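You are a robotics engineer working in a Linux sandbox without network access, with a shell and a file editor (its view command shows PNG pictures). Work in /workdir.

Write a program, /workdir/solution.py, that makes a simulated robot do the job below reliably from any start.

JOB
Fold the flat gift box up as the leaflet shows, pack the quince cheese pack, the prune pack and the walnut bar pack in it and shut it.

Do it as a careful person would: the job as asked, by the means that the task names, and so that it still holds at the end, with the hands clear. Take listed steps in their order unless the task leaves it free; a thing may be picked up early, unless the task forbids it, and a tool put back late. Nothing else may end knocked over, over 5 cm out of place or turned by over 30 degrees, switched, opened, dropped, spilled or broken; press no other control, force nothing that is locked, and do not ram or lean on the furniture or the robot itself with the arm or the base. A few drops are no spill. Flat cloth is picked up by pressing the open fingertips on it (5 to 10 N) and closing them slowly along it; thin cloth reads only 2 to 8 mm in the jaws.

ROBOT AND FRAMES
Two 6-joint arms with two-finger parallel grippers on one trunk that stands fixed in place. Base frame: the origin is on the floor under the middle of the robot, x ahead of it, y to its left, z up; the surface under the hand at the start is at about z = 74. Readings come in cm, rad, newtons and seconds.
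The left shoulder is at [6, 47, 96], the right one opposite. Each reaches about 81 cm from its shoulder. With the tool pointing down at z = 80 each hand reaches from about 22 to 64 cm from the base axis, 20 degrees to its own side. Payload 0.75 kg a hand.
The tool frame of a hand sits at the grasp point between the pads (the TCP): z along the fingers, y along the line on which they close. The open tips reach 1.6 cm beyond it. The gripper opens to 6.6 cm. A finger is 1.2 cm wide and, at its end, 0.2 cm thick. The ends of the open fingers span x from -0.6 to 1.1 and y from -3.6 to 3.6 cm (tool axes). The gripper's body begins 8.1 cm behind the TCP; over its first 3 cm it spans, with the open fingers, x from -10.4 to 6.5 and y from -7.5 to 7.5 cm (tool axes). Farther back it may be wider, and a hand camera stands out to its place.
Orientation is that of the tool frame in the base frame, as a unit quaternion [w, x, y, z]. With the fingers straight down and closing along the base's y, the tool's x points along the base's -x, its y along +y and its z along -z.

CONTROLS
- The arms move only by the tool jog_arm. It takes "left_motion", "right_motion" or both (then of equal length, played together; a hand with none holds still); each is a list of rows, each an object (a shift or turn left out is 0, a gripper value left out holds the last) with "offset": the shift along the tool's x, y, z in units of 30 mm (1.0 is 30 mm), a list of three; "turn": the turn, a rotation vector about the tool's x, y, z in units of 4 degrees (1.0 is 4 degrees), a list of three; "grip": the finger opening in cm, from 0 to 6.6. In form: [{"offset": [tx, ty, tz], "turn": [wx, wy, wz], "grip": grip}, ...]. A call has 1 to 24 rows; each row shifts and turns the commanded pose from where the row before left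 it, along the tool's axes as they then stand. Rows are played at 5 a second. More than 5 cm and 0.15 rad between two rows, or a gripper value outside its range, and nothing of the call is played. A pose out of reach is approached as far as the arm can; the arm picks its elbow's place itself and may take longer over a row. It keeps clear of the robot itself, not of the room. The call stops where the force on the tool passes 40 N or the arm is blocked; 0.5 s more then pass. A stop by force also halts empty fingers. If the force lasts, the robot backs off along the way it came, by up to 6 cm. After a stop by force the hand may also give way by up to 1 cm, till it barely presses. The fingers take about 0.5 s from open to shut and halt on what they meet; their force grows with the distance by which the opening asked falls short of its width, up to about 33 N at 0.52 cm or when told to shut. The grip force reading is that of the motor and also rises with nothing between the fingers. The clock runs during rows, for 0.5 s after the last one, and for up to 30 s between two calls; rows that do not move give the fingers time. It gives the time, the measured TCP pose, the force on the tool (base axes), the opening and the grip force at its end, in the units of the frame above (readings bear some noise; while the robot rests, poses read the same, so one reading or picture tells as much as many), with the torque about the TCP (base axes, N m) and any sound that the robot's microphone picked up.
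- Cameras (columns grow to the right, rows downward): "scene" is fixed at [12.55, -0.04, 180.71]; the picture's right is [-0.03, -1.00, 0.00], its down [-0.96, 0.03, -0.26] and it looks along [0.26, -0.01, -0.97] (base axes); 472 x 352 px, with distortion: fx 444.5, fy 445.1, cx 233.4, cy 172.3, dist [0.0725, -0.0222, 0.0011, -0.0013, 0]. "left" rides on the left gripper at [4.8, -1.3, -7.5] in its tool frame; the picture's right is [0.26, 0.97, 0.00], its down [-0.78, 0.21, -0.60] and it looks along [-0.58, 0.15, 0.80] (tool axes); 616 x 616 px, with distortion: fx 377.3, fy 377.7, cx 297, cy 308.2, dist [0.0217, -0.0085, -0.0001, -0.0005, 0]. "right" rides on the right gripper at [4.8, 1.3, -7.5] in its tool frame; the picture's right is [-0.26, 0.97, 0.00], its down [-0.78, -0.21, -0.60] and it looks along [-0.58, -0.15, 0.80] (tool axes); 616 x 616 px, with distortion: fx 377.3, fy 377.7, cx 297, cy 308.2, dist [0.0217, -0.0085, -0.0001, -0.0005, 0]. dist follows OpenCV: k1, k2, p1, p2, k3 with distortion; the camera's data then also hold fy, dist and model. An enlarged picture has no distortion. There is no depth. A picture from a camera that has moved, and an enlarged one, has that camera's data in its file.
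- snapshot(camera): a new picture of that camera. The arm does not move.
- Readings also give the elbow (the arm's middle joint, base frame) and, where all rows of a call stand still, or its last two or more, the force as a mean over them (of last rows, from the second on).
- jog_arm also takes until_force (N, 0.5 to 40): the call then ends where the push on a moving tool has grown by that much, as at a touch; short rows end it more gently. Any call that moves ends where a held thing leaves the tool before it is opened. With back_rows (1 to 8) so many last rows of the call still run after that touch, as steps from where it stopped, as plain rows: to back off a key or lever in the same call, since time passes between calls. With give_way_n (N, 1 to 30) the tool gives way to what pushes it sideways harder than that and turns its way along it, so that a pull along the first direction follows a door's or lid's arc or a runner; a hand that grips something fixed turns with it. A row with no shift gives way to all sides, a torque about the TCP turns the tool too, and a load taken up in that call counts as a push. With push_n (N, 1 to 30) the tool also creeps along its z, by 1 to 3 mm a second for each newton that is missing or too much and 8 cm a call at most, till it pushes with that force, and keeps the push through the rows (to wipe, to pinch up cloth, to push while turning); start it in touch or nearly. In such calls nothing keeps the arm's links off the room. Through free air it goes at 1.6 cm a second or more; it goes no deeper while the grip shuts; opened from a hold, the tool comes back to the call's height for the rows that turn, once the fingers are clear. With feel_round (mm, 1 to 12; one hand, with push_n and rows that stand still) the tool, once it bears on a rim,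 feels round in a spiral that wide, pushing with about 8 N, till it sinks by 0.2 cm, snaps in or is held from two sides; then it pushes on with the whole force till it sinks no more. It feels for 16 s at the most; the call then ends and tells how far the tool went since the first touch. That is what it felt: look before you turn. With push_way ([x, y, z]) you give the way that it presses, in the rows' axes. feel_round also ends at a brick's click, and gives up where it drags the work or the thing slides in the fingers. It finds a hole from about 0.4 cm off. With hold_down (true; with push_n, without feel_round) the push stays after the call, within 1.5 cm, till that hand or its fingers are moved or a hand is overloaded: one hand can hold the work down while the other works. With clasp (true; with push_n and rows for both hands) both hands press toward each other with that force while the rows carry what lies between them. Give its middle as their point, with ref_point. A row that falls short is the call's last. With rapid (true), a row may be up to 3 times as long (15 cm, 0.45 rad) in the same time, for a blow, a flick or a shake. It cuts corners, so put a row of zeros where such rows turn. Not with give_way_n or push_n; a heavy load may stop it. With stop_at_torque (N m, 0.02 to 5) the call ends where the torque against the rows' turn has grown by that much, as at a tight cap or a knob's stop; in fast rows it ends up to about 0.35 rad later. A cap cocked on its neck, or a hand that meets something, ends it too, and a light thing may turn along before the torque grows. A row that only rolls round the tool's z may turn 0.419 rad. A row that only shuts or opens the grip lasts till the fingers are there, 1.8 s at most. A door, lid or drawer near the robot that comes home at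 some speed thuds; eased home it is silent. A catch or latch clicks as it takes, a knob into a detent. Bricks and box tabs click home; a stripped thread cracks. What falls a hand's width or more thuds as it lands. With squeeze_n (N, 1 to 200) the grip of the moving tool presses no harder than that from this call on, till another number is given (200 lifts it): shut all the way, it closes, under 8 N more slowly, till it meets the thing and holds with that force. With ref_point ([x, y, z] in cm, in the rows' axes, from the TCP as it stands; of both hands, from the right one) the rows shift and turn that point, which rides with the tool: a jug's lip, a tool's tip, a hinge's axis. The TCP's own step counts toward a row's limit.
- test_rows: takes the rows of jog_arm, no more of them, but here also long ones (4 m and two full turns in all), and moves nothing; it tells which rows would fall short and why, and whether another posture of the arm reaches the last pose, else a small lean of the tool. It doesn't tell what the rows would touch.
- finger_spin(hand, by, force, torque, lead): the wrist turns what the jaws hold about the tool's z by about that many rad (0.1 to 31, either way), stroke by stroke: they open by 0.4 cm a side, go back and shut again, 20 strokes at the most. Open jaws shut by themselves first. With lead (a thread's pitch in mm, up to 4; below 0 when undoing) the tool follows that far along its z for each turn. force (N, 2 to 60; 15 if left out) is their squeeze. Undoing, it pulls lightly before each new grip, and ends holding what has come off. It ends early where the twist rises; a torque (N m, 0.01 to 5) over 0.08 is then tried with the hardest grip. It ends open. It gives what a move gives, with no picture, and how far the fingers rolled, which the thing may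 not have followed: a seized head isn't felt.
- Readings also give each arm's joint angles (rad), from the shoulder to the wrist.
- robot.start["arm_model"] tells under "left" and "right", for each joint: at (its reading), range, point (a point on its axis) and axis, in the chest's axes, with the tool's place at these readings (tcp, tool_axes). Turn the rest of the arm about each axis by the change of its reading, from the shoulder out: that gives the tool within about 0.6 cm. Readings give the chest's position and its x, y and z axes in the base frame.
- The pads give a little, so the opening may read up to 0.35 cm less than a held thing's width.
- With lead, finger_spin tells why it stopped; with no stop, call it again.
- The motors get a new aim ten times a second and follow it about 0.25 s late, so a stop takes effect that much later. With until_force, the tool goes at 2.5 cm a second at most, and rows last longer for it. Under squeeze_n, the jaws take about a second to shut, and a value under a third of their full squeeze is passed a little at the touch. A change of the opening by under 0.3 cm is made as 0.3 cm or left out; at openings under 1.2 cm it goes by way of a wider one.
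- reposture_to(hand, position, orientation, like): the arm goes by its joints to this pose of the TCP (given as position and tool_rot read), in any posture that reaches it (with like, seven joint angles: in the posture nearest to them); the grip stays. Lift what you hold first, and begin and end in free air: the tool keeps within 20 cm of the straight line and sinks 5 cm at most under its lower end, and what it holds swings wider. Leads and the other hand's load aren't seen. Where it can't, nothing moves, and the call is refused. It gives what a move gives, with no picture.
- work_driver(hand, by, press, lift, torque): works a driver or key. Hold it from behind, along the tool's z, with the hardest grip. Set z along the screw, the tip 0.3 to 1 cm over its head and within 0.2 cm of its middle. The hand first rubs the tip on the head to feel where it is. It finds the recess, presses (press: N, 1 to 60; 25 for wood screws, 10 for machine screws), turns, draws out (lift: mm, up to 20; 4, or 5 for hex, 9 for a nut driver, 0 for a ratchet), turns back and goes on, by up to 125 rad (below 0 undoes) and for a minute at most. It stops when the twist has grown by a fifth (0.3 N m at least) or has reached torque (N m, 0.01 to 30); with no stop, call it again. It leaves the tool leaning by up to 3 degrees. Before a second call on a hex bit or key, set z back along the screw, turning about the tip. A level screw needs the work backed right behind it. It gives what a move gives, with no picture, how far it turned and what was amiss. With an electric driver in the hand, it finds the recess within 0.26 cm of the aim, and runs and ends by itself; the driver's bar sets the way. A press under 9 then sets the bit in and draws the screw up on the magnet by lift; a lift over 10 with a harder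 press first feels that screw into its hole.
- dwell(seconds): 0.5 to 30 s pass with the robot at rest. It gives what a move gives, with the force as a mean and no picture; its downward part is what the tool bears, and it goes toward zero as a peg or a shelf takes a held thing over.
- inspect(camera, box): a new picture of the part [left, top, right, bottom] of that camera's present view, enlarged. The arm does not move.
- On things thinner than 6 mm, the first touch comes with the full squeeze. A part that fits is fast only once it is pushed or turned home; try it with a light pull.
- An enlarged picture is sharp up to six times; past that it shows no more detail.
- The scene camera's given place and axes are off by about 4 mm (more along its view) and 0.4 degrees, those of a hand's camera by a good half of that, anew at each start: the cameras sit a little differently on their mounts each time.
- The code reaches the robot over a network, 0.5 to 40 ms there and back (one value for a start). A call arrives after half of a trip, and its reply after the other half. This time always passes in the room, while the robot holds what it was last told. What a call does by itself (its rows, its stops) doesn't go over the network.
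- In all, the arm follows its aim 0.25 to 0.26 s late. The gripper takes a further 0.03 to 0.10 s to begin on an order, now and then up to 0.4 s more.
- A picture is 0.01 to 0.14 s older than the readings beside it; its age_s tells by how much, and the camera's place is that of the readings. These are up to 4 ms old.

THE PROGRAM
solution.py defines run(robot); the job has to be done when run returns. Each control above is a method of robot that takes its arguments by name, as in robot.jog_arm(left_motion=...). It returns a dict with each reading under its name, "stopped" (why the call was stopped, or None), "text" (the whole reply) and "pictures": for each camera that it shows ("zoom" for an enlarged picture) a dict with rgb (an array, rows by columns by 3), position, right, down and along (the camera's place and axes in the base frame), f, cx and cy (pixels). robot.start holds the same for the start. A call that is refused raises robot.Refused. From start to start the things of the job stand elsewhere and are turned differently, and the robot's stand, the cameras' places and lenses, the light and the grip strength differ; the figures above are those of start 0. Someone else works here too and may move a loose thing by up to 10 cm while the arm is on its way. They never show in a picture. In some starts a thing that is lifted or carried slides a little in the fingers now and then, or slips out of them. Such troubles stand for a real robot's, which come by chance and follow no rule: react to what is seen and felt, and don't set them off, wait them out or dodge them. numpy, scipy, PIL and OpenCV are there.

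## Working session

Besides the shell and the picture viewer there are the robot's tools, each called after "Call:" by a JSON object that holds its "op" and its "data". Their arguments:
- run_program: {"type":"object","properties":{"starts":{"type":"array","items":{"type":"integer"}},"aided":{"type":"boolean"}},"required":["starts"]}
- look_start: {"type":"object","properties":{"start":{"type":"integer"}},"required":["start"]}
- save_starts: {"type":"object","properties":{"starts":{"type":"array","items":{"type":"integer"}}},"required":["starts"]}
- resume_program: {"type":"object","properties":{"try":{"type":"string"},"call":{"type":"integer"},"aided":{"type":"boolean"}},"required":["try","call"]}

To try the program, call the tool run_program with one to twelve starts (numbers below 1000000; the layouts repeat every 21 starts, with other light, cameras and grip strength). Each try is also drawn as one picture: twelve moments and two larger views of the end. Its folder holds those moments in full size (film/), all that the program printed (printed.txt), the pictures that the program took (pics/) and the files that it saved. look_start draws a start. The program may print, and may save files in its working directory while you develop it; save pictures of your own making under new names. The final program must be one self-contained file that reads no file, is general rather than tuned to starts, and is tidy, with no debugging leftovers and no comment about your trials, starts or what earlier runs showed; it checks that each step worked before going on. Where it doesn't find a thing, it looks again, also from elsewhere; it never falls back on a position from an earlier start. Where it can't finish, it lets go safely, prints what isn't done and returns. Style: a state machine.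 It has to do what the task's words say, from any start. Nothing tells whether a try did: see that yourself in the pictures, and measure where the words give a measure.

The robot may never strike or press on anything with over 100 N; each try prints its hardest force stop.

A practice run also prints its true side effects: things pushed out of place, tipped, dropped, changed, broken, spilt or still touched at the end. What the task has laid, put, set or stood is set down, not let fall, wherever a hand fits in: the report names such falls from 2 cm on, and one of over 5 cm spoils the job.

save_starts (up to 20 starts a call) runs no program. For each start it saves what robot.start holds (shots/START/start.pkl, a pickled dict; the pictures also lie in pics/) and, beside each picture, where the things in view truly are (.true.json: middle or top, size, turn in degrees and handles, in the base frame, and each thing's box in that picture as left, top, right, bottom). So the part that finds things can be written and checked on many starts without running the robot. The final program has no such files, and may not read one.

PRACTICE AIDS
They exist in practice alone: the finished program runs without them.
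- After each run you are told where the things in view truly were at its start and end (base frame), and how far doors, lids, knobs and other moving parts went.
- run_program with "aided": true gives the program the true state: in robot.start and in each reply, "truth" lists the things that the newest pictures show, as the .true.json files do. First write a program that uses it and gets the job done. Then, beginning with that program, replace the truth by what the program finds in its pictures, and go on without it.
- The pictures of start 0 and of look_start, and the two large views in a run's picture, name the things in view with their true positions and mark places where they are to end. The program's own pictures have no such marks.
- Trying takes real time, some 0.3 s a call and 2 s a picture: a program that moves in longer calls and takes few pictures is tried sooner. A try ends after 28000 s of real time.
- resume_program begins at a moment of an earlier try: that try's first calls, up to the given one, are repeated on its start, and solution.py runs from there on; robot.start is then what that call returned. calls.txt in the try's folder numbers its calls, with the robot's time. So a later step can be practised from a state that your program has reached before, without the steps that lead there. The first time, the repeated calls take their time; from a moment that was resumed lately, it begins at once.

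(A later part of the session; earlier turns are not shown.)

```bash
cd /workdir/dev; cat base.py kin.py model.py
```

```text
import copy
import itertools
import math
import re
import numpy as np
import cv2
from scipy.optimize import least_squares
from scipy.spatial.transform import Rotation as Rot

def unit(v):
    v = np.asarray(v, float)
    return v / np.linalg.norm(v)
def rotv(v): return Rot.from_rotvec(np.asarray(v, float)).as_matrix()
def rot(axis, deg): return rotv(unit(axis) * math.radians(deg))
def logR(R): return Rot.from_matrix(R).as_rotvec()
def qmat(q): return Rot.from_quat([q[1], q[2], q[3], q[0]]).as_matrix()
def matq(R):
    q = Rot.from_matrix(R).as_quat(); return [float(q[3]), float(q[0]), float(q[1]), float(q[2])]
def tool(z, y):
    z = unit(z); y = np.asarray(y, float); y = unit(y - z * (y @ z))
    return np.column_stack([np.cross(y, z), y, z])
def tand(a):
    return math.tan(math.radians(a))


def polar(a):
    return math.cos(math.radians(a)), math.sin(math.radians(a))
def f1(v, n=1): return np.round(np.asarray(v, float), n).tolist()

def log(*a):
    with open('log.txt', 'a') as f: print(*a, file=f)
SHORT = {'left side': 'near', 'right side': 'far', 'left front ear': 'near_fe', 'right front ear': 'far_fe', 'left back ear': 'near_be', 'right back ear': 'far_be', 'front wall': 'front', 'wall top': 'top', 'inner wall': 'inner', 'back wall': 'back', 'lid': 'lid', 'left lid wing': 'near_wing', 'right lid wing': 'far_wing', 'lid flap': 'flap'}
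def project(pic, P):
    P = np.atleast_2d(np.asarray(P, float)) - pic['position']
    z = P @ pic['along']; x = P @ pic['right'] / z; y = P @ pic['down'] / z
    if 'dist' in pic:
        k1, k2, p1, p2, k3 = pic['dist']; r2 = x * x + y * y; k = 1 + r2 * (k1 + r2 * (k2 + r2 * k3))
        x, y = x * k + 2 * p1 * x * y + p2 * (r2 + 2 * x * x), y * k + p1 * (r2 + 2 * y * y) + 2 * p2 * x * y
    return np.column_stack([pic['f'] * x + pic['cx'], pic.get('fy', pic['f']) * y + pic['cy']])
UPPER, UPPER_BEND, FORE, WRIST = 30.594, 0.1974, 30.0, 19.97
LIMITS = np.array([[-3.054, 3.054], [-1.815, 1.2217], [0.035, 3.106], [-3.054, 3.054], [-1.832, 2.199], [-3.054, 3.054]])
SHOULDER = np.array([6.0, -47.0, 96.0])
MIRROR = {'left': np.diag([1.0, -1.0, 1.0]), 'right': np.eye(3)}
TOOL0 = np.array([[0.0, 0, 1], [0, 1, 0], [-1, 0, 0]])
def Rx(a): c, s = math.cos(a), math.sin(a); return np.array([[1, 0, 0], [0, c, -s], [0, s, c]])
def Ry(a): c, s = math.cos(a), math.sin(a); return np.array([[c, 0, s], [0, 1, 0], [-s, 0, c]])
def Rz(a): c, s = math.cos(a), math.sin(a); return np.array([[c, -s, 0], [s, c, 0], [0, 0, 1]])
def fk(h, q, full=False):
    M = MIRROR[h]; A = Rz(q[0])
    e = SHOULDER + A @ Ry(q[1] + UPPER_BEND) @ [0, 0, UPPER]
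    F = A @ Ry(q[1] + q[2] - math.pi / 2); w = e + F[:, 0] * FORE
    G = F @ Rx(q[3]); H = G @ Ry(q[4]); R = H @ Rx(q[5]) @ TOOL0
    p = w + R[:, 2] * WRIST
    if full:
        s = -1 if h == 'left' else 1
        axes = [s * M @ a for a in (A[:, 2], A[:, 1], A[:, 1], F[:, 0], G[:, 1], H[:, 0])]
        pts = [M @ a for a in (SHOULDER, SHOULDER, e, w, w, w)]
        return M @ p, M @ R @ M, np.array(axes), np.array(pts)
    return M @ p, M @ R @ M
def postures(h, p, R):
    """For one pose or an array of them: the joint angles, the elbow's place, and how far the pose is beyond reach."""
    M = MIRROR[h]
    w = (p - R[..., 2] * WRIST) @ M - SHOULDER
    span = np.linalg.norm(w, axis=-1)
    bend = np.arccos(np.clip((span ** 2 - UPPER ** 2 - FORE ** 2) / (2 * UPPER * FORE), -1, 1))
    swing = np.arctan2(w[..., 1], w[..., 0])
    upper = np.arccos(w[..., 2] / span) - np.arctan2(FORE * np.sin(bend), UPPER + FORE * np.cos(bend))
    F = Rot.from_euler('ZY', np.stack([swing, upper + bend - math.pi / 2], -1).reshape(-1, 2)).as_matrix().reshape(R.shape)
    W = F.swapaxes(-1, -2) @ M @ R @ M @ TOOL0.T
    q = np.stack([swing, upper - UPPER_BEND, bend + UPPER_BEND, np.arctan2(W[..., 1, 0], -W[..., 2, 0]),
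                  np.arccos(np.clip(W[..., 0, 0], -1, 1)), np.arctan2(W[..., 0, 1], W[..., 0, 2])], -1)
    return q, (SHOULDER + w - F[..., 0] * FORE) @ M, np.maximum(span - UPPER - FORE, 0)
def ik(h, p, R, near=None):
    """The joint angles for a pose, of its two wrist postures the nearer one; None beyond reach."""
    q, _, beyond = postures(h, p, R)
    if beyond > 0 or near is None:
        return None if beyond > 0 else q
    both = np.array([q, q * [1, 1, 1, 1, -1, 1] + [0, 0, 0, math.pi, 0, math.pi]])
    both[:, 3::2] = near[3::2] + (both[:, 3::2] - near[3::2] + math.pi) % (2 * math.pi) - math.pi
    return both[np.abs(both - near).sum(1).argmin()]
def jac(h, q):
    p, R, ax, pt = fk(h, q, True)
    return np.vstack([np.cross(ax, p - pt).T, ax.T])
def joints(r, h): return np.delete(np.array(r[h + '_joint angles'], float), 2)
CARD = 0.3
def _mirror(poly): return [(-x, y) for x, y in poly][::-1]
def _flip(poly): return [(x, -y) for x, y in poly][::-1]
def _sym(half): return list(half) + _mirror(half)
_SIDE = [(8.65, -8.83), (13.72, -8.83), (13.72, 8.83), (8.65, 8.83)]
_FEAR = [(8.97, -14.72), (12.5, -14.72), (13.5, -12.73), (13.5, -8.83), (8.97, -8.83)]
_BEAR = [(8.97, 8.83), (13.5, 8.83), (13.5, 12.55), (12.5, 14.52), (8.97, 14.52)]
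_WING = [(8.25, 14.8), (9.05, 14.97), (9.85, 15.5), (10.65, 16.45), (11.5, 17.8), (12.4, 19.45), (12.4, 28.95), (8.25, 30.55)]
# name: parent, a point of the crease, its axis, outline (anticlockwise, in the flat blank)
PANELS = {
    'base': (None, None, None, _sym([(8.65, -9.16), (8.65, 9.16)])),
    'far': ('base', (8.65, 0), (0, -1), _SIDE),
    'near': ('base', (-8.65, 0), (0, 1), _mirror(_SIDE)),
    'far_fe': ('far', (0, -8.83), (-1, 0), _FEAR),
    'near_fe': ('near', (0, -8.83), (-1, 0), _mirror(_FEAR)),
    'far_be': ('far', (0, 8.83), (1, 0), _BEAR),
    'near_be': ('near', (0, 8.83), (1, 0), _mirror(_BEAR)),
    'front': ('base', (0, -9.16), (-1, 0), _sym([(8.72, -14.26), (8.72, -9.16)])),
    'top': ('front', (0, -14.26), (-1, 0), _sym([(8.35, -14.93), (8.35, -14.26)])),
    'inner': ('top', (0, -14.93), (-1, 0), _sym([(3.0, -19.72), (3.2, -20.04), (6.25, -20.04), (6.45, -19.72), (8.03, -19.72), (8.33, -14.93)])),
    'back': ('base', (0, 9.16), (1, 0), _sym([(8.62, 9.16), (8.62, 14.26)])),
    'lid': ('back', (0, 14.26), (1, 0), _sym([(8.22, 14.26), (8.22, 31.3)])),
    'far_wing': ('lid', (8.25, 0), (0, -1), _WING),
    'near_wing': ('lid', (-8.25, 0), (0, 1), _mirror(_WING)),
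    'flap': ('lid', (0, 31.3), (1, 0), _sym([(7.68, 31.3), (6.5, 35.5)])),
}
def panel_frames(ang):
    """Each panel's (R, t): flat blank coordinates (z = 0 in mid card) to box coordinates."""
    tipped, pivot = Rx(math.radians(ang.get('tilt', 0.0))), np.array([0, -9.31, -CARD / 2])
    out = {'base': (tipped, pivot - tipped @ pivot)}
    for n, (par, pt, ax, _) in PANELS.items():
        if par is None: continue
        a = math.radians(ang.get(n, 0.0)); c = np.array([pt[0], pt[1], 0.0])
        Q = Rx(a * ax[0]) if ax[0] else Ry(a * ax[1])
        R, t = out[par]
        out[n] = (R @ Q, t + R @ (c - Q @ c))
    return out
```

```bash
cd /workdir/dev; cat arms.py plan.py
```

```text
STIFF = np.array([80.0, 165.0, 130.0, 22.0, 35.0, 18.0])
SLACK = np.array([0.006, 0.012, 0.006, 0.006, 0.003, 0.007])
SAG = np.array([0, 0.042, 0.031, 0.03, 0.06, 0])
DOWN = tool([0, 0, -1], [0, 1, 0])
SIDE = {'left': 1, 'right': -1}


class Setback(Exception):
    """A step did not go as planned."""


class Arms:
    """Moves the soft arms to true poses: allows for their sag, friction and reading errors, and for wanted forces."""

    def __init__(self, robot):
        self.robot, self.last = robot, robot.start
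        self.est, self.room, self.clicks = Estimate(), Room(), 0
        self.sent, self.aim, self.q, self.carrying = {}, {}, {}, False
        self.rests = {h: (33, 36 * SIDE[h], 102) for h in HANDS}
        self.slack = {h: np.zeros(6) for h in HANDS}
        self.bias = {h: np.zeros(6) for h in HANDS}
        for h in HANDS:
            self.adopt(h)

    def call(self, control, **args):
        try:
            reply = getattr(self.robot, control)(**args)
        except self.robot.Refused as refusal:
            for h in HANDS:
                self.adopt(h, keep_command=True)
            raise Setback(str(refusal)) from None
        if 'left_position' in reply:
            self.last = reply
        self.clicks += str(reply.get('heard')).count('click')
        return reply

    def read(self, h):
        return np.array(self.last[h + '_position'], float), qmat(self.last[h + '_tool_rot'])

    def read_joints(self, h):
        q = np.delete(np.array(self.last[h + '_joint angles'], float), 2)
        exact = ik(h, *self.read(h), q)
        return q if exact is None else exact

    def opening(self, h):
        return self.last[h + '_gripper_width']

    def posture(self, h):
        return self.read_joints(h) + self.est.x[OFFSET[h]]

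    def pose(self, h):
        return fk(h, self.posture(h))

    def balls(self, h):
        return arm_balls(h, self.posture(h), self.opening(h))

    def miss(self, h):
        (p, R), a = self.pose(h), self.aim[h]
        return p - a.p + (R - a.R) @ a.at

    def adopt(self, h, keep_command=False):
        self.q[h], self.aim[h] = self.posture(h), Aim(*self.pose(h))
        if not keep_command:
            self.sent[h] = self.read(h)
        self.slack[h][:] = 0

    def reposture(self, h, p, R):
        self.call('reposture_to', hand=h, position=[float(v) for v in p], orientation=matq(R))
        self.adopt(h)
        self.sent[h] = (np.array(p, float), R)

    def command(self, h, a):
        """The pose to be sent so that the hand comes to the aim."""
        q = ik(h, a.p, a.R, self.q[h])
        if q is None or (q < LIMITS[:, 0]).any() or (q > LIMITS[:, 1]).any():
            raise Setback('a pose is out of reach')
        self.bias[h] *= math.exp(-np.abs(q - self.q[h]).max() / 0.6)
        self.slack[h] = np.clip(self.slack[h] + 3 * (q - self.q[h]), -SLACK, SLACK)
        self.q[h] = q
        _, _, axes, pts = fk(h, q, True)
        torque = np.cross(axes, a.p + a.R @ a.at - pts) @ a.force / 100
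        sag = SAG * (np.cross(axes, a.p - a.R[:, 2] * 10 - pts) @ [0, 0, -0.01])
        return fk(h, q - self.est.x[OFFSET[h]] + self.slack[h] + self.bias[h] - sag + torque / STIFF)

    def play(self, aims, **options):
        """Sends both hands through their lists of aims, a row or more for each; card may slip on the way."""
        rows, poses, origin = {h: [] for h in aims}, {h: [self.sent[h]] for h in aims}, []
        for i in range(max(len(v) for v in aims.values())):
            steps = {}
            for h, seq in aims.items():
                a = seq[min(i, len(seq) - 1)]
                (p, R), (p2, R2) = poses[h][-1], self.command(h, a)
                steps[h] = p, R, p2 - p, logR(R.T @ R2), a.grip
            n = max(math.ceil(max(np.linalg.norm(d) / 4.5, np.linalg.norm(w) / 0.14, 1)) for _, _, d, w, _ in steps.values())
            origin += [i] * n
            for h, (p, R, d, w, grip) in steps.items():
                for j in range(1, n + 1):
                    row = {'offset': (poses[h][-1][1].T @ d / n / 3).tolist(), 'turn': (np.degrees(w) / n / 4).tolist()}
                    rows[h].append(row if grip is None else dict(row, grip=float(grip)))
                    poses[h].append((p + d * j / n, R @ rotv(w * j / n)))
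        self.aim.update({h: seq[-1] for h, seq in aims.items()})
        for k in range(0, len(origin), 24):
            reply = self.call('jog_arm', **{h + '_motion': v[k:k + 24] for h, v in rows.items()}, **options)
            short = [line for line in reply['text'].splitlines() if 'out of reach' in line]
            why = reply['stopped'] or ' '.join(short)
            row = re.search(r'row (\d+)', why)
            played = min(k + (int(row[1]) if row else 24), len(origin))
            self.sent.update({h: v[played] for h, v in poses.items()})
            if not why:
                continue
            rest = {h: aims[h][min(origin[played - 1], len(aims[h]) - 1):] if h in aims else [self.aim[h]] for h in HANDS}
            for h in HANDS:
                self.adopt(h, keep_command=not reply['stopped'] and h + ' hand' not in why)
            if 'left the tool' not in why or self.carrying:
                raise Setback(why)
            return self.play(rest, **options)

    @staticmethod
    def between(a, way, step=2.5, turn=5.5):
        """Aims in short steps from a through the way, each leg straight for its point `at`."""
        out = []
        for b in way:
            w, start, end = logR(a.R.T @ b.R), a.p + a.R @ b.at, b.p + b.R @ b.at
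            n = math.ceil(max(1, np.linalg.norm(end - start) / step, math.degrees(np.linalg.norm(w)) / turn,
                              np.linalg.norm(b.force - a.force) / 6) - 1e-6)
            for t in np.arange(1, n + 1) / n:
                R = a.R @ rotv(w * t)
                grip = b.grip if None in (a.grip, b.grip) else a.grip + (b.grip - a.grip) * t
                out.append(Aim(start + (end - start) * t - R @ b.at, R, grip, a.force + (b.force - a.force) * t, b.at))
            a = b
        return out

    def go(self, ways, step=2.5, turn=5.5, **options):
        self.play({h: self.between(self.aim[h], way, step, turn) for h, way in ways.items()}, **options)

    def settle(self, h, tolerance=0.15):
        """Corrects what the hand still misses of its aim, in free air."""
        for _ in range(2):
            if np.linalg.norm(self.miss(h)) < tolerance:
                return
            d = self.q[h] - self.posture(h)
            self.bias[h] += 0.6 * d
            self.slack[h] = np.clip(self.slack[h] + d * (np.abs(d) > 0.0015), -SLACK, SLACK)
            self.play({h: [self.aim[h]]})

    def dwell(self, seconds):
        self.call('dwell', seconds=seconds)

    def home(self, h):
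        return Aim(self.rests[h], DOWN, 6.6)

    def route(self, h, stops, grip):
        """Aims along straight lines in joint space through these postures."""
        out, a = [], self.q[h]
        for b in stops:
            n = int(np.max(np.abs(b - a) / [0.055, 0.055, 0.07, 0.12, 0.12, 0.135])) + 1
            out += [Aim(*fk(h, a + (b - a) * (i + 1) / n), grip) for i in range(n)]
            a = b
        return out

    def raised(self, h, a, height):
        """The posture of an aim lifted to this height, drawn toward the shoulder as far as reach demands."""
        q = ik(h, a.p, a.R)
        inward = unit((MIRROR[h] @ SHOULDER - a.p) * [1, 1, 0])
        for d in range(0, 20, 2):
            up = ik(h, a.p + UP * max(0, height - a.p[2]) + inward * d, a.R, q)
            if up is not None and ease(up) > 0.5:
                return up
        return q

    def travel(self, h, goal):
        """Takes a hand through free air to an aim, by the shortest of several ways that has room."""
        end = ik(h, goal.p, goal.R)
        if end is None:
            raise Setback('a pose is out of reach')
        here, home = Aim(*fk(h, self.q[h])), ik(h, self.home(h).p, DOWN)
        ways = [[end]]
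        for height in (86, 92, 100):
            a, b = self.raised(h, here, height), self.raised(h, goal, height)
            ways += [[a, end], [b, end], [a, b, end], [a, np.r_[home[:5], a[5]], np.r_[home[:5], b[5]], b, end]]
        other, box, best = self.balls(OTHER[h]), self.est.box(), None
        grip = self.opening(h) if goal.grip is None else goal.grip
        for stops in ways:
            aims = self.route(h, stops, goal.grip)
            rooms, q = [], self.q[h]
            for a in [here] + aims:
                q = ik(h, a.p, a.R, q)
                balls = arm_balls(h, q, grip)
                rooms.append(min(2.0, self.room.gap(balls), gap(balls, other), box_gap(balls, box), balls[:FINGERS, 2].min() - TABLE - 3))
            k = np.arange(len(rooms))
            wanted = np.minimum(2.0, np.minimum(rooms[0] + 0.3 * k, rooms[-1] + 0.3 * k[::-1]))
            cost = len(aims) + 100 * max(0, np.max(wanted - rooms) - 0.3)
            if best is None or cost < best[0]:
                best = cost, aims
            if cost == len(aims):
                break
        self.play({h: best[1][:-1] + [goal]})
HANDS = ('left', 'right')
OTHER = {'left': 'right', 'right': 'left'}
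TABLE, TIP = 74.0, 1.6
UP = np.array([0.0, 0.0, 1.0])
PLATE_EDGE, PLATE_Z = 17.3, (84.0, 88.0)
HAND_BALLS = np.array([[0, -5.4, -9, 2.9], [0, -1.8, -9, 2.9], [0, 1.8, -9, 2.9], [0, 5.4, -9, 2.9], [5, 0, -8.3, 2.0],
                       [-8.3, 0, -11.3, 2.9], [-4, 0, -11.5, 2.2], [0, 0, -13, 3.0], [0, 0, -17, 3.3], [0, 0, -20, 3.7]])
FINGER_BALLS = np.array([[0, 0.25, 0.9, 0.6], [0, 0.55, -0.8, 1.15], [0, 1.0, -3.0, 1.8], [0, 1.5, -5.6, 2.4]])
FINGERS = 2 * len(FINGER_BALLS)
RADII = np.r_[FINGER_BALLS[:, 3], FINGER_BALLS[:, 3], HAND_BALLS[:, 3], 4.2, 4.2, [3.6] * 5]
STAY = np.eye(3)[None], np.zeros((1, 3))


class Aim:
    """A pose of the TCP, the opening, the force that the point `at` (tool axes) is to exert there, and the folds by then."""
    folds = {}

    def __init__(self, p, R, grip=None, force=(0, 0, 0), at=(0, 0, TIP)):
        self.p, self.R, self.grip = np.array(p, float), R, grip
        self.force, self.at = np.array(force, float), np.array(at, float)

    def moved(self, shift, grip=None, force=(0, 0, 0)):
        return Aim(self.p + shift, self.R, self.grip if grip is None else grip, force, self.at)


def finger_edges(grip, sides=(1, -1)):
    """Points along the long edges of the tapering fingers, in tool axes."""
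    u = np.arange(0, 6.5, 0.1)
    return np.vstack([np.column_stack([a * (0.6 + 0.3 * u), s * (grip / 2 + t * (0.2 + 0.4 * u)), TIP - u])
                      for s in sides for a in (1, -1) for t in (0, 1)])


def hand_balls(grip):
    """Balls (x, y, z, radius) that cover the fingers and then the hand, in tool axes."""
    finger = FINGER_BALLS + [0, grip / 2, 0, 0]
    return np.vstack([finger, finger * [1, -1, 1, 1], HAND_BALLS])


def placed_balls(p, R, elbow, local):
    """The balls of the hand and then of the forearm, for one pose or an array of them."""
    wrist = (p - R[..., 2] * WRIST)[..., None, :]
    forearm = wrist + np.linspace(0.15, 1, 7)[:, None] * (elbow[..., None, :] - wrist)
    centres = np.concatenate([p[..., None, :] + local[..., :3] @ R.swapaxes(-1, -2), forearm], -2)
    return np.concatenate([centres, np.broadcast_to(RADII[:, None], (*centres.shape[:-1], 1))], -1)


def arm_balls(h, q, grip):
    p, R, _, pts = fk(h, q, True)
    return placed_balls(p, R, pts[2], hand_balls(grip))


def silhouette(h, q, grip):
    """Balls that cover the whole arm."""
    pts = fk(h, q, True)[3]
    return np.vstack([arm_balls(h, q, grip)] + [[*(pts[1] + t * (pts[2] - pts[1])), 4.5] for t in np.linspace(0, 1, 7)])


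def gap(a, b):
    return np.min(np.linalg.norm(a[:, None, :3] - b[None, :, :3], axis=2) - a[:, None, 3] - b[None, :, 3])


def plate_gap(balls):
    out = np.maximum(balls[..., 0:3:2] - [PLATE_EDGE, PLATE_Z[1]], 0)
    out[..., 1] += np.maximum(PLATE_Z[0] - balls[..., 2], 0)
    return np.min(np.linalg.norm(out, axis=-1) - balls[..., 3], -1)


def box_gap(balls, box):
    """How far the balls stay from the panels, each taken as the rectangle round it."""
    Rs, ts = box.frames()
    local = np.einsum('pbi,pij->pbj', balls[None, :, :3] - ts[:, None], Rs)
    out = np.maximum(np.maximum(PANEL_LOW[:, None] - local, local - PANEL_HIGH[:, None]), 0)
    return np.min(np.linalg.norm(out, axis=2) - balls[:, 3])


PANEL_LOW = np.array([[*np.min(p[3], 0), -CARD / 2] for p in PANELS.values()])
PANEL_HIGH = np.array([[*np.max(p[3], 0), CARD / 2] for p in PANELS.values()])


class Room:
    """What stands round the work: the robot's own plate, the table and the leaflet."""

    def __init__(self):
        self.near_edge = PLATE_EDGE
        self.foot, self.top = None, None
        self.least_y = 2.0

    def leaflet_gap(self, balls):
        if self.foot is None:
            return 99.0
        a, b = self.foot
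        along = unit(b - a)
        s, d, z = (balls[..., :2] - a) @ along, (balls[..., :2] - a) @ [along[1], -along[0]], balls[..., 2] - TABLE
        front = z * math.sin(LEAFLET_LEAN) - d * math.cos(LEAFLET_LEAN)
        return np.min(np.max([front, -s, s - LEAFLET[0], z - LEAFLET[1]], 0) - balls[..., 3], -1)

    def box_gap(self, corners):
        """How well a box stands: clear of the leaflet and the robot, with its base on the table."""
        points = np.concatenate([corners, 0 * corners[..., :1]], -1)
        return np.minimum(np.minimum(self.leaflet_gap(points), plate_gap(points)), corners[..., :4, 0].min(-1) - self.near_edge + 2.5)

    def on_table(self, points):
        i, j = np.clip(np.round((points[:, :2] - MAP_LOW) / CELL).astype(int), 0, np.array(MAP_SHAPE) - 1).T
        return self.top[i, j].all()

    def places(self):
        """Places (x, y, yaw) to which the box may be slid."""
        return np.array(list(itertools.product(np.arange(30.0, 46), np.arange(self.least_y, 11, 2.0), np.radians(range(-10, 11, 5)))))

    def gap(self, balls):
        table = np.min(balls[..., FINGERS:, 2] - balls[..., FINGERS:, 3], -1) - TABLE
        return np.minimum(np.minimum(plate_gap(balls) + 0.3, table), self.leaflet_gap(balls) - 0.3)


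def ease(q):
    """How far postures are from the ends of the arm's reach and of its joints, weighed like centimetres."""
    stretch = np.sqrt(UPPER ** 2 + FORE ** 2 + 2 * UPPER * FORE * np.cos(q[..., 2] - UPPER_BEND))
    joints = np.minimum(q - LIMITS[:, 0], LIMITS[:, 1] - q).min(-1)
    return np.min([59.6 - stretch, 12 * (joints - 0.08), 10 * (q[..., 4] - 0.25)], 0)


def moved_by(moves, points):
    """These points after each of the moves, which are a turn and a shift."""
    return np.asarray(points) @ moves[0].swapaxes(1, 2) + moves[1][:, None]


def swept(h, aims, room, box=None, moves=STAY):
    """The least room that a hand has at these aims after each move of the work, and the balls that it fills after the first."""
    P, R = moved_by(moves, [a.p for a in aims]), moves[0][:, None] @ np.array([a.R for a in aims])
    q, elbows, beyond = postures(h, P, R)
    balls = placed_balls(P, R, elbows, np.array([hand_balls(6.6 if a.grip is None else a.grip) for a in aims]))
    least = np.minimum(ease(np.unwrap(q, axis=1)) - 3 * beyond, room.gap(balls)).min(1)
    for a, filled in zip(aims, balls[0]):
        if box is not None and a.folds is not None:
            least = np.minimum(least, box_gap(filled[FINGERS:], box.bent(a.folds)) + 1.2)
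    return least, np.vstack(balls[0])
```

```bash
cd /workdir/dev; sed -n 1,450p job.py
```

```text
X, Y = np.array([1.0, 0, 0]), np.array([0, 1.0, 0])
CLEAR_Y = -23.0


def leaning(toward, angle):
    """The direction of fingers whose hand leans toward a level direction."""
    c, s = polar(angle)
    return -c * UP - s * unit(toward)


class Job(Arms):
    def __init__(self, robot):
        super().__init__(robot)
        self.holding, self.packs, self.done, self.tries = {}, {}, set(), 0
        self.casts, self.whole = {cam: [] for cam in ('scene', *HANDS)}, None

    # ---- seeing

    def view(self, cam, region=None):
        if region is None:
            pic = self.call('snapshot', camera=cam)['pictures'][cam]
        else:
            pic = self.call('inspect', camera=cam, box=[int(v) for v in region])['pictures']['zoom']
        view = View(pic, cam) if cam == 'scene' else View(pic, cam, self.read_joints(cam), self.read(cam))
        arms = [self.balls(h)[:FINGERS] if h == cam else silhouette(h, self.posture(h), self.opening(h)) for h in HANDS]
        view.screens = np.vstack(arms) + [0, 0, 0, 0.2]
        self.est.admit(view)
        if len(self.casts[cam]) < 3:
            self.casts[cam] += colour_casts(view, TABLE)
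        view.balance(np.median(self.casts[cam] or [0.0]))
        view.screens = np.vstack([view.screens] + [pack.balls() for pack in self.packs.values()])
        return view

    def overhead(self, points):
        """An enlarged scene picture of these points."""
        whole = self.est.admit(self.whole)
        u = whole.project(np.array(points, float))
        size = np.array([whole.w, whole.h])
        half = size * np.clip(np.max((np.ptp(u, axis=0) + 24) / size), 0.17, 1) / 2
        middle = np.clip((u.min(0) + u.max(0)) / 2, half, size - half)
        return self.view('scene', np.r_[middle - half, middle + half])

    def look(self, views, **seek):
        """Updates the estimate from these views; the folds in seek are sought between two angles."""
        views = [self.view(w) if isinstance(w, str) else w for w in views]
        best = None
        for slack, reaches in ((0.08, (20, 12, 8, 5, 4, 3)), (0.7, (60, 40, 25, 15, 8, 5, 3))):
            est = copy.deepcopy(self.est)
            est.loosen(slack, 2 * slack)
            x = est.fit(views, reaches, skip=[k for name in seek for k in BELOW[name]])[0] if seek else est.x
            for name, angle in est.scan(views, x, seek).items():
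                est.expect(4, **{name: angle})
                x[est.index(name)] = angle
            est.x, est.C, share, good = est.fit(views, (8, 5, 4, 3) if seek else reaches, x)
            if best is None or good > 1.2 * best[1] + 5:
                best = share, good, est
            if share > 0.6:
                break
        share, good, est = best
        if share > 0.25:
            self.est = est
        self.seen('+'.join(w.cam[0] for w in views) + ('*' if slack > .5 else ''), share, good)
        return share

    def confirm(self, h, **seek):
        """Looks from a hand before it touches the box; a plan is void once the box has gone elsewhere."""
        before = self.est.box().p
        share = self.look([h], **seek)
        if share < 0.3:
            share = self.look([self.overhead(self.corners())])
        if share < 0.3 or np.linalg.norm(self.est.box().p - before) > 2.5:
            raise Setback('the box is not where it was')

    def angle(self, name):
        return self.est.x[self.est.index(name)]

    # ---- aims in the box's frame

    def place(self, point, z, y, grip, at=(0, 0, TIP), force=(0, 0, 0)):
        """The aim that puts the tool's point `at` on a point of the box's frame, whose heights count from the table."""
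        box = self.est.box()
        R = box.R @ tool(z, y)
        return Aim(box.p - UP * CARD / 2 + box.R @ np.array(point, float) - R @ np.array(at, float), R, grip, box.R @ np.array(force, float), at)

    def against(self, name, angles, point, z, y, grip, finger=0, depth=1.2, push=0.0, clear=0.0):
        """The aim at which a finger (0: both) touches a panel's outer face, reaching past a point of its edge."""
        Rp, tp = panel_frames(dict(self.est.box().ang, **angles))[name]
        R, at = tool(z, y), np.array([0, finger * grip / 2, TIP])
        tip = Rp @ [*point, 0] + tp + depth * R[:, 2]
        pts = (tip + (finger_edges(grip, (finger,) if finger else (1, -1)) - at) @ R.T - tp) @ Rp
        over = pts[inside(PANELS[name][3], pts[:, 0], pts[:, 1]), 2]
        tip = tip - Rp[:, 2] * ((over.max() if len(over) else 0) + CARD / 2 + clear)
        return self.place(tip + UP * CARD / 2, z, y, grip, at, Rp[:, 2] * push)

    def toward_shoulder(self, h, point):
        box = self.est.box()
        return unit(((MIRROR[h] @ SHOULDER - box.p) @ box.R - np.array([point[0], point[1], 0])) * [1, 1, 0])

    def presses(self, h, spots, grip=5.0):
        """Aims for pressing on the base with both fingertips, the handier ones first."""
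        for lean in (25, 35, 15, 45):
            for swing in (0, 30, -30, 60, -60):
                for spot in spots:
                    toward = rot(UP, swing) @ self.toward_shoulder(h, spot)
                    yield self.place([*spot, CARD + 0.6 * polar(lean)[1]], leaning(toward, lean), np.cross(UP, toward) * -1, grip)

    def rank(self, h, options, way, spots, enough, folds, moves):
        """For each move of the box: the room of the first option whose way has enough, that option, and a press for the other hand."""
        box, presses = self.est.box().bent(folds), {}
        best, picks = np.full(len(moves[0]), -9.0), [(None, None)] * len(moves[0])
        for option in options:
            room, balls = swept(h, way(*option), self.room, box, moves)
            room = np.minimum(room, enough)
            if spots is not None and (room > best).any():
                where = tuple(spots(*option))
                presses[where] = presses.get(where) or list(self.beside(OTHER[h], where, box, moves))
                choices = ((np.minimum(own, gap(balls, filled) + 0.2), press) for own, filled, press in presses[where])
            else:
                choices = [(room, None)]
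            for left, press in choices:
                both = np.minimum(room, left)
                for i in np.flatnonzero(both > best):
                    best[i], picks[i] = both[i], (option, press)
                if (best >= room).all():
                    break
            if (best >= enough).all():
                break
        return best, picks

    def choose(self, h, options, way, spots=None, enough=1.0, least=-1.0, folds=()):
        best, picks = self.rank(h, options, way, spots, enough, folds, STAY)
        return (best[0], *picks[0]) if best[0] > least else (best[0], None, None)

    def beside(self, g, spots, box, moves):
        for press in self.presses(g, spots):
            own, filled = swept(g, [press, press.moved(UP * 6)], self.room, box, moves)
            shanks = np.delete(filled[:FINGERS], [0, FINGERS // 2], 0)
            yield np.minimum(own, box_gap(shanks, box) + 0.7), filled, press

    def corners(self):
        Rs, ts = self.est.box().frames()
        return np.array([t + R @ [*c, 0] for R, t, panel in zip(Rs, ts, PANELS.values()) for c in panel[3]])

    def standing(self, moves, footing):
        """How well the box stands after each move; at its point `footing`, a fingertip must not come down on the table's edge."""
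        room = self.room.box_gap(moved_by(moves, self.corners()))
        if footing is not None:
            room = np.minimum(room, np.abs(moved_by(moves, [self.est.box().point('base', *footing)])[:, 0, 0] - self.room.near_edge) - 0.4)
        return room

    def best_place(self, wish, h, options, way, spots, footing, folds):
        """The place for the box that leaves the hands most room and is near the wish, and that room."""
        here, places = self.est.x[PLACE].copy(), np.vstack([[*wish, 0], self.room.places()])
        turns = np.array([Rz(yaw) for yaw in places[:, 2]])
        moves = turns, places * [1, 1, 0] - turns @ [*wish, 0]
        self.est.x[PLACE] = places[0]
        rooms = np.minimum(self.rank(h, options, way, spots, 1.8, folds, moves)[0], self.standing(moves, footing))
        self.est.x[PLACE] = here
        best = 1 + np.argmax((rooms - 0.05 * np.linalg.norm((places - places[0]) * [1, 0.7, 15], axis=1))[1:])
        return places[best], rooms[best]

    def arrange(self, wish, h, options, way, spots=None, footing=None, folds=()):
        """Chooses an option and a press; where the hands have too little room, first slides the box to a better place."""
        best = None
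        for attempt in range(5):
            room, option, press = self.choose(h, options, way, spots, 1.3, folds=folds)
            room = min(room, self.standing(STAY, footing)[0], self.est.box().p[1] - self.room.least_y + 2.5)
            log('   choose', h, round(room, 1), option, '' if press is None else f1(np.r_[(press.p + press.R[:, 2] * TIP - self.est.box().p) @ self.est.box().R, press.R[:, 2] @ self.est.box().R]))
            if room < 0.9 and best is None:
                best = self.best_place(wish, h, options, way, spots, footing, folds)
                log('   place', f1(best[0], 2), round(best[1], 1))
            if room >= 0.9 or room > max(-0.3, min(0.9, best[1] - 0.4) - 0.2 * attempt):
                return option, press
            if best[1] < -0.3:
                break
            (self.carry_box if 'front' in self.done else self.drag)(*best[0])
        raise Setback('the hands have no room')

    def hold(self, h, press, force=11):
        before = self.est.box().p
        self.travel(h, press.moved(UP * 6))
        self.confirm(h)
        press = press.moved(self.est.box().p - before)
        self.go({h: [press.moved(UP * 1.0), press.moved(0, force=-3 * UP), press.moved(0, force=-force * UP)]}, step=2)
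        self.holding[h] = self.aim[h]
        if self.miss(h)[2] > 1.1:
            raise Setback('the holding fingers did not get down')

    def let_go(self, h):
        if self.holding.pop(h, None) is None:
            return
        a = self.aim[h]
        if a.grip == 0:
            self.go({h: [a.moved(0, 4.0)] * 2 + [self.backed(a.moved(0, 4.0), 6.5)]}, step=2)
        else:
            self.go({h: [a.moved(0), a.moved(UP * 6)]}, step=2)

    def withdraw(self):
        """Takes both hands out of the scene camera's view, the working one first."""
        for h in sorted(HANDS, key=lambda h: h in self.holding):
            self.let_go(h)
            if np.linalg.norm(self.aim[h].p - self.home(h).p) > 1:
                self.travel(h, self.home(h))

    def survey(self, **seek):
        self.withdraw()
        before = copy.deepcopy(self.est)
        share = self.look([self.overhead(self.corners())], **seek)
        if share < 0.5:
            first, self.est = self.est, before
            self.find(range(-40, 41, 2))
            if self.look([self.overhead(self.corners())], **seek) < share:
                self.est = first

    def find(self, turns):
        self.whole = self.view('scene')
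        place, score = find_box(self.whole, self.est.box(), turns)
        log('   find', f1(place, 2), round(float(score), 2))
        if score < 0.25:
            raise Setback('the box is not in sight')
        for i, sd in enumerate((1.5, 1.5, 0.04)):
            self.est.reset(i, place[i], sd)

    def braced(self, h, force):
        """The holding aim of the other hand, set against a push of this one."""
        a = self.holding[OTHER[h]]
        return a.moved(0, force=a.force - 0.75 * force * [1, 1, 0])

    # ---- folding

    def edge_aim(self, edge, lean, flip, tilt, angle, push=0.0, lift=0.0, out=0.0, high=0.0):
        """The outer fingertip on a flat panel's edge as it swings up, pushing toward its crease."""
        crease, outward, length, along = edge
        c, s = polar(angle)
        radial, tangent = c * outward + s * UP, c * UP - s * outward
        z = -UP - outward * tand(tilt) - along * tand(lean)
        point = crease + (length + out) * radial + UP * (0.05 + 0.6 * polar(abs(lean))[1] * 0.5 + high)
        return self.place(point, z, flip * outward, 6.6, (0, flip * 3.3, TIP), lift * tangent - push * radial)

    def prise_way(self, edge, lean, flip, top, tilt=5):
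        def aim(*args, **kw):
            return self.edge_aim(edge, lean, flip, tilt, *args, **kw)
        return [aim(0, out=0.8, high=6), aim(0, out=1.0), aim(top), aim(top - 10, out=1.5)]

    def engage(self, h, edge, lean, flip, tilt, push):
        """Sets a fingertip on the table and pushes it against a flat panel's edge."""
        def aim(*args, **kw):
            return self.edge_aim(edge, lean, flip, tilt, 0, *args, **kw)
        self.travel(h, aim(out=0.9, high=6))
        self.confirm(h)
        self.go({h: [aim(out=0.9, high=1.5)]})
        self.est.loosen(0.1, 0.3)
        self.look([h])
        self.go({h: [aim(out=0.7, high=0.5), aim(lift=-3, out=0.7)]})
        self.show('down', h)
        for part in (0.55, 1):
            a = aim(push * part, -3)
            self.go({h: [a], OTHER[h]: [self.braced(h, a.force)]})
        self.show('in', h)

    def prise(self, h, edge, lean, flip, top, tilt=5, push=8.5, lift=3.5):
        """Lifts a flat panel by the friction of a fingertip that pushes on its edge."""
        def aim(*args, **kw):
            return self.edge_aim(edge, lean, flip, tilt, *args, **kw)
        g = OTHER[h]
        self.engage(h, edge, lean, flip, tilt, push)
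        angles = top * np.linspace(0, 1, 24) ** 1.5
        way = [aim(a, push, lift * min(1, a * edge[2] / 110)) for a in angles]
        self.play({h: way, g: [self.braced(h, a.force) for a in way]})
        self.show('up', h)
        lag = -self.miss(h) @ self.est.box().R @ (polar(top)[0] * UP - polar(top)[1] * edge[1])
        if lag > 0.5:
            more = aim(top, push, lift + min(5, 3.5 * lag))
            self.play({h: self.between(way[-1], [more], step=0.5) * 2, g: [self.braced(h, more.force)]})
            self.show('more', h)
        self.go({h: [aim(top, out=0.3), aim(top - 10, out=1.5)], g: [self.holding[g]]})
        self.est.loosen(0.4, 1.5)

    def side_push(self, name, place, lean, flip, angle, **kw):
        """The outer finger on a side or a wing, to push it over inward."""
        s, crease, edge = -PANELS[name][2][1], PANELS[name][1][0], max(PANELS[name][3], key=lambda c: abs(c[0]))[0]
        depth = min(1.2 + max(0, angle - 90) / 65, abs(edge - crease) * polar(min(angle, 90))[1] - 0.3)
        z = -UP - s * X * tand(10) - Y * tand(lean)
        return self.against(name, {name: angle, 'back': 0, 'lid': 0}, (edge, place), z, flip * s * X, 3.6, flip, max(depth, 0.3), **kw)

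    def lay_over(self, h, name, option, top, force):
        """Pushes a side or a wing far over and holds it there, so that it springs back no farther than upright."""
        def push(angle, **kw):
            return self.side_push(name, *option, angle, **kw)
        a, outward = min(self.angle(name), 80), self.est.box().R @ X * -PANELS[name][2][1]
        self.go({h: [push(a).moved(outward * 0.9)]})
        self.settle(h, 0.3)
        self.go({h: [push(a)] + [push(b, push=min(2.5, (b - a) / 10)) for b in np.linspace(a, 134, 20)]})
        for _ in range(4):
            self.go({h: [push(top, push=force)]}, step=0.5)
            self.show('over', h)
            short = self.miss(h)[2]
            if short < 0.1 or force > 16:
                break
            force += min(4, 1 + 5 * short)
        self.dwell(10)
        self.show('held', h)
        self.go({h: [push(b) for b in np.linspace(top, 80, 10)] + [push(80).moved(UP * 5)]})
        self.est.loosen(0.3, 1)
        self.est.expect(8, **{name: 0.59 * top})

    def fold_side(self, name, h='left'):
        s, top = 1 if name == 'far' else -1, 150
        def edge(place):
            return np.array([s * 8.65, place, 0]), s * X, 5.07, Y
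        def way(place, lean, flip):
            pushes = [self.side_push(name, place, lean, flip, a) for a in (18, 90, top)]
            return self.prise_way(edge(place), lean, flip, 55) + [pushes[0].moved(self.est.box().R @ X * s * 0.9)] + pushes[1:]
        options = [(place, lean, flip) for lean in (4, 10, 0, -6) for place in (0, 3, -3, 6, -6) for flip in (-s, s)]
        option, press = self.arrange((35 if s > 0 else 40, 4), h, options, way, lambda place, *_: [(-s * d, place + e) for e in (0, -2) for d in (2, 4)], (s * 14.4, 0))
        self.hold(OTHER[h], press, 13)
        if self.angle(name) < 12:
            self.prise(h, edge(option[0]), *option[1:], 55, push=8.5 + self.tries)
            self.look([h], **{name: (0, 45)})
        else:
            self.travel(h, self.side_push(name, *option, min(self.angle(name), 80)).moved(self.est.box().R @ X * s * 0.9 + UP * 6))
            self.confirm(h)
        if self.angle(name) < 12:
            raise Setback('the side did not come up')
        self.lay_over(h, name, option, top, 6.0)
        self.est.expect(8, **{name + '_fe': -9, name + '_be': -9})
        self.survey(**{name: (15, 105)})

    def pinch(self, name, angles, point, inward, flip, grip):
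        """The aim whose fingertips lie on both faces of a panel at this point of the blank, pointing along `inward`."""
        Rp, tp = panel_frames(dict(self.est.box().ang, **angles))[name]
        aim = self.place(Rp @ [*point, 0][:3] + tp + UP * CARD / 2, Rp @ [*inward, 0], flip * Rp[:, 2], grip)
        aim.folds = angles
        return aim

    @staticmethod
    def backed(a, distance):
        return a.moved(-a.R[:, 2] * distance)

    def shut(self, h, a):
        self.play({h: [a.moved(0, 0.0)] * 3})
        if not 0.03 < self.opening(h) < 0.6:
            raise Setback('the card is not between the fingers')

    def fold_ear(self, name, top=142):
        side, h = PANELS[name][0], 'right' if name.endswith('fe') else 'left'
        s, e = (1 if side == 'far' else -1), SIDE[h]
        def aim(flip, angle, grip=0.0, lean=88):
            return self.pinch(name, {name: angle, side: lean}, (s * 11.6, e * 12.4), (-s, 0), flip, grip)
        def astride(flip):
            upright, leant = aim(flip, a, 3.0), aim(flip, a, 3.0, self.angle(side))
            return upright.moved(leant.p - upright.p)
        def way(flip):
            return [astride(flip)] + [aim(flip, b) for b in np.linspace(a, top, 6)]
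        a = self.angle(name)
        (flip,), press = self.arrange((34 if s > 0 else 38, 4), h, [(1,), (-1,)], way, lambda _: [(0, -e * 3), (0, -e * 5), (-s * 2.5, -e * 4), (-s * 3, -e), (-s * 5, -e * 3)])
        self.hold(OTHER[h], press, 9)
        self.travel(h, self.backed(astride(flip), 4))
        self.confirm(h)
        self.go({h: [astride(flip)]}, step=1.5)
        self.shut(h, self.aim[h])
        self.show('shut', h)
        self.go({h: [aim(flip, b) for b in np.linspace(a, top, 22)]}, turn=7)
        self.show('ear', h)
        self.dwell(8)
        self.go({h: [aim(flip, b) for b in np.linspace(top, 84, 9)]}, turn=7)
        self.go({h: [aim(flip, 84, 2.0), aim(flip, 84, 2.0), self.backed(aim(flip, 84, 2.0), 4)]})
        self.est.loosen(0.3, 1)
        self.est.expect(3, **{side: 87, name: 83})
        self.survey()

    def raise_front(self, h='right'):
        edge = np.array([0, -14.93, 0]), -Y, 4.79, X
        def held(flip, front, grip=0.0):
            return self.pinch('inner', {'front': front, 'top': 0, 'inner': 55 * (1 - front / 92)}, (0, -17.9), (0, 1), flip, grip)
        def way(flip):
            return self.prise_way(edge, 0, flip, 58, 25) + [held(-flip, a) for a in (0, 45, 92)]
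        (flip,), press = self.arrange((35, 4), h, [(1,), (-1,)], way, lambda _: [(0, 3), (0, 5), (0, 1)])
        self.hold(OTHER[h], press, 13)
        if self.angle('inner') < 12:
            self.prise(h, edge, 0, flip, 58, 25, push=7.5 + self.tries)
            self.est.expect(3, front=0, top=0)
            self.look([h], inner=(0, 50))
        else:
            self.travel(h, self.edge_aim(edge, 0, flip, 25, 48, out=2.5, high=3))
            self.confirm(h)
        if self.angle('inner') < 12:
            raise Setback('the inner wall did not come up')
        shut = held(-flip, 0)
        under = shut.moved(-shut.R[:, 1] * flip * 1.35, 3.0)
        low = self.place([0, -20.0, 0.7], shut.R[:, 2] @ self.est.box().R, shut.R[:, 1] @ self.est.box().R, 3.0, (0, flip * 1.5, TIP))
        self.go({h: [low.moved(self.est.box().R @ [0, -1.0, 1.0]), low, under]}, step=1)
        self.show('under', h)
        self.play({h: [shut.moved(-shut.R[:, 1] * flip * (g / 2 - 0.15), g) for g in (2.2, 1.3)]})
        self.shut(h, shut)
        self.show('shut', h)
        self.go({h: [held(-flip, a) for a in np.linspace(0, 92, 20)]})
        self.show('front up', h)
        self.dwell(5)
        self.go({h: [held(-flip, a) for a in np.linspace(92, 60, 5)] + [held(-flip, 60, 3.0)] * 2 + [self.backed(held(-flip, 60, 3.0), 4)]})
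        self.est.loosen(0.3, 1)
        self.est.expect(3, front=47, top=4, inner=17)
        self.survey(front=(0, 90))

    def crease_top(self, h='right'):
        """Bends the crease at the front wall's top, with the pads over the narrow strip beyond it."""
        def held(flip, front, top, grip=0.0):
            return self.pinch('top', {'front': front, 'top': top}, (0, -14.36), (0, 1), flip, grip)
        def astride(flip):
            return held(flip, self.angle('front'), self.angle('top') + self.angle('inner') / 2, 3.5)
        def way(flip):
            return [self.backed(astride(flip), 7), astride(flip), held(flip, 35, 50), held(flip, 20, 100)]
        (flip,), press = self.arrange((35, 4), h, [(1,), (-1,)], way, lambda _: [(0, 3), (0, 5), (0, 1)])
        self.hold(OTHER[h], press, 12)
        self.travel(h, self.backed(astride(flip), 7))
        self.confirm(h)
        self.go({h: [self.backed(astride(flip), 3)]})
        self.look([h])
        self.go({h: [astride(flip)]}, step=1)
        self.settle(h)
        a = self.angle('front')
        self.shut(h, astride(flip))
        self.show('shut', h)
        self.go({h: [held(flip, np.interp(b, [0, 100], [a, 20]), b) for b in np.linspace(10, 50, 8)]})
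        self.show('top', h)
        self.go({h: [held(flip, np.interp(b, [0, 100], [a, 20]), b) for b in np.linspace(50, 100, 8)]})
        self.show('top', h)
        self.dwell(5)
        loose = held(flip, 40, 65, 3.5)
        self.go({h: [held(flip, 40, 65), loose, loose, self.backed(loose, 7)]})
        self.est.loosen(0.3, 1)
        self.est.expect(5, front=38, top=48, inner=19)
        self.look([h])

    def roll_front(self, h='right'):
        def on(flip, front, top, inner, tilt, grip, push=0.0, clear=0.0):
            Rp, tp = panel_frames({'front': front, 'top': top, 'inner': inner})['inner']
            point = Rp @ [0, -18.4, -0.3 - clear] + tp + UP * CARD / 2
            return self.place(point, -UP + Y * tand(tilt), flip * Y, grip, (0, flip * grip / 2, TIP), push * Rp[:, 2])
        def start(flip, clear):
            return on(flip, *[self.angle(n) for n in ('front', 'top', 'inner')], 20, 6.0, clear=clear)
        def squeeze(flip, grip, height=0.6, out=0.0):
            return self.place([0, grip / 2 - 9.31 - out, height], -UP, flip * Y, grip)
        def rolling(flip):
            return [on(flip, 72, 65, 30, 20, 6.0, 1.5), on(flip, 90, 75, 35, 20, 5.6, 3), on(flip, 90, 88, 55, 3, 4.4, 4)]
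        def way(flip):
            return [start(flip, 2.2)] + rolling(flip) + [squeeze(flip, 1.0)]
        (flip,), press = self.arrange((35, 4), h, [(1,), (-1,)], way, lambda _: [(0, 3), (0, 5), (0, 1)])
        if OTHER[h] not in self.holding:
            self.hold(OTHER[h], press, 12)
```

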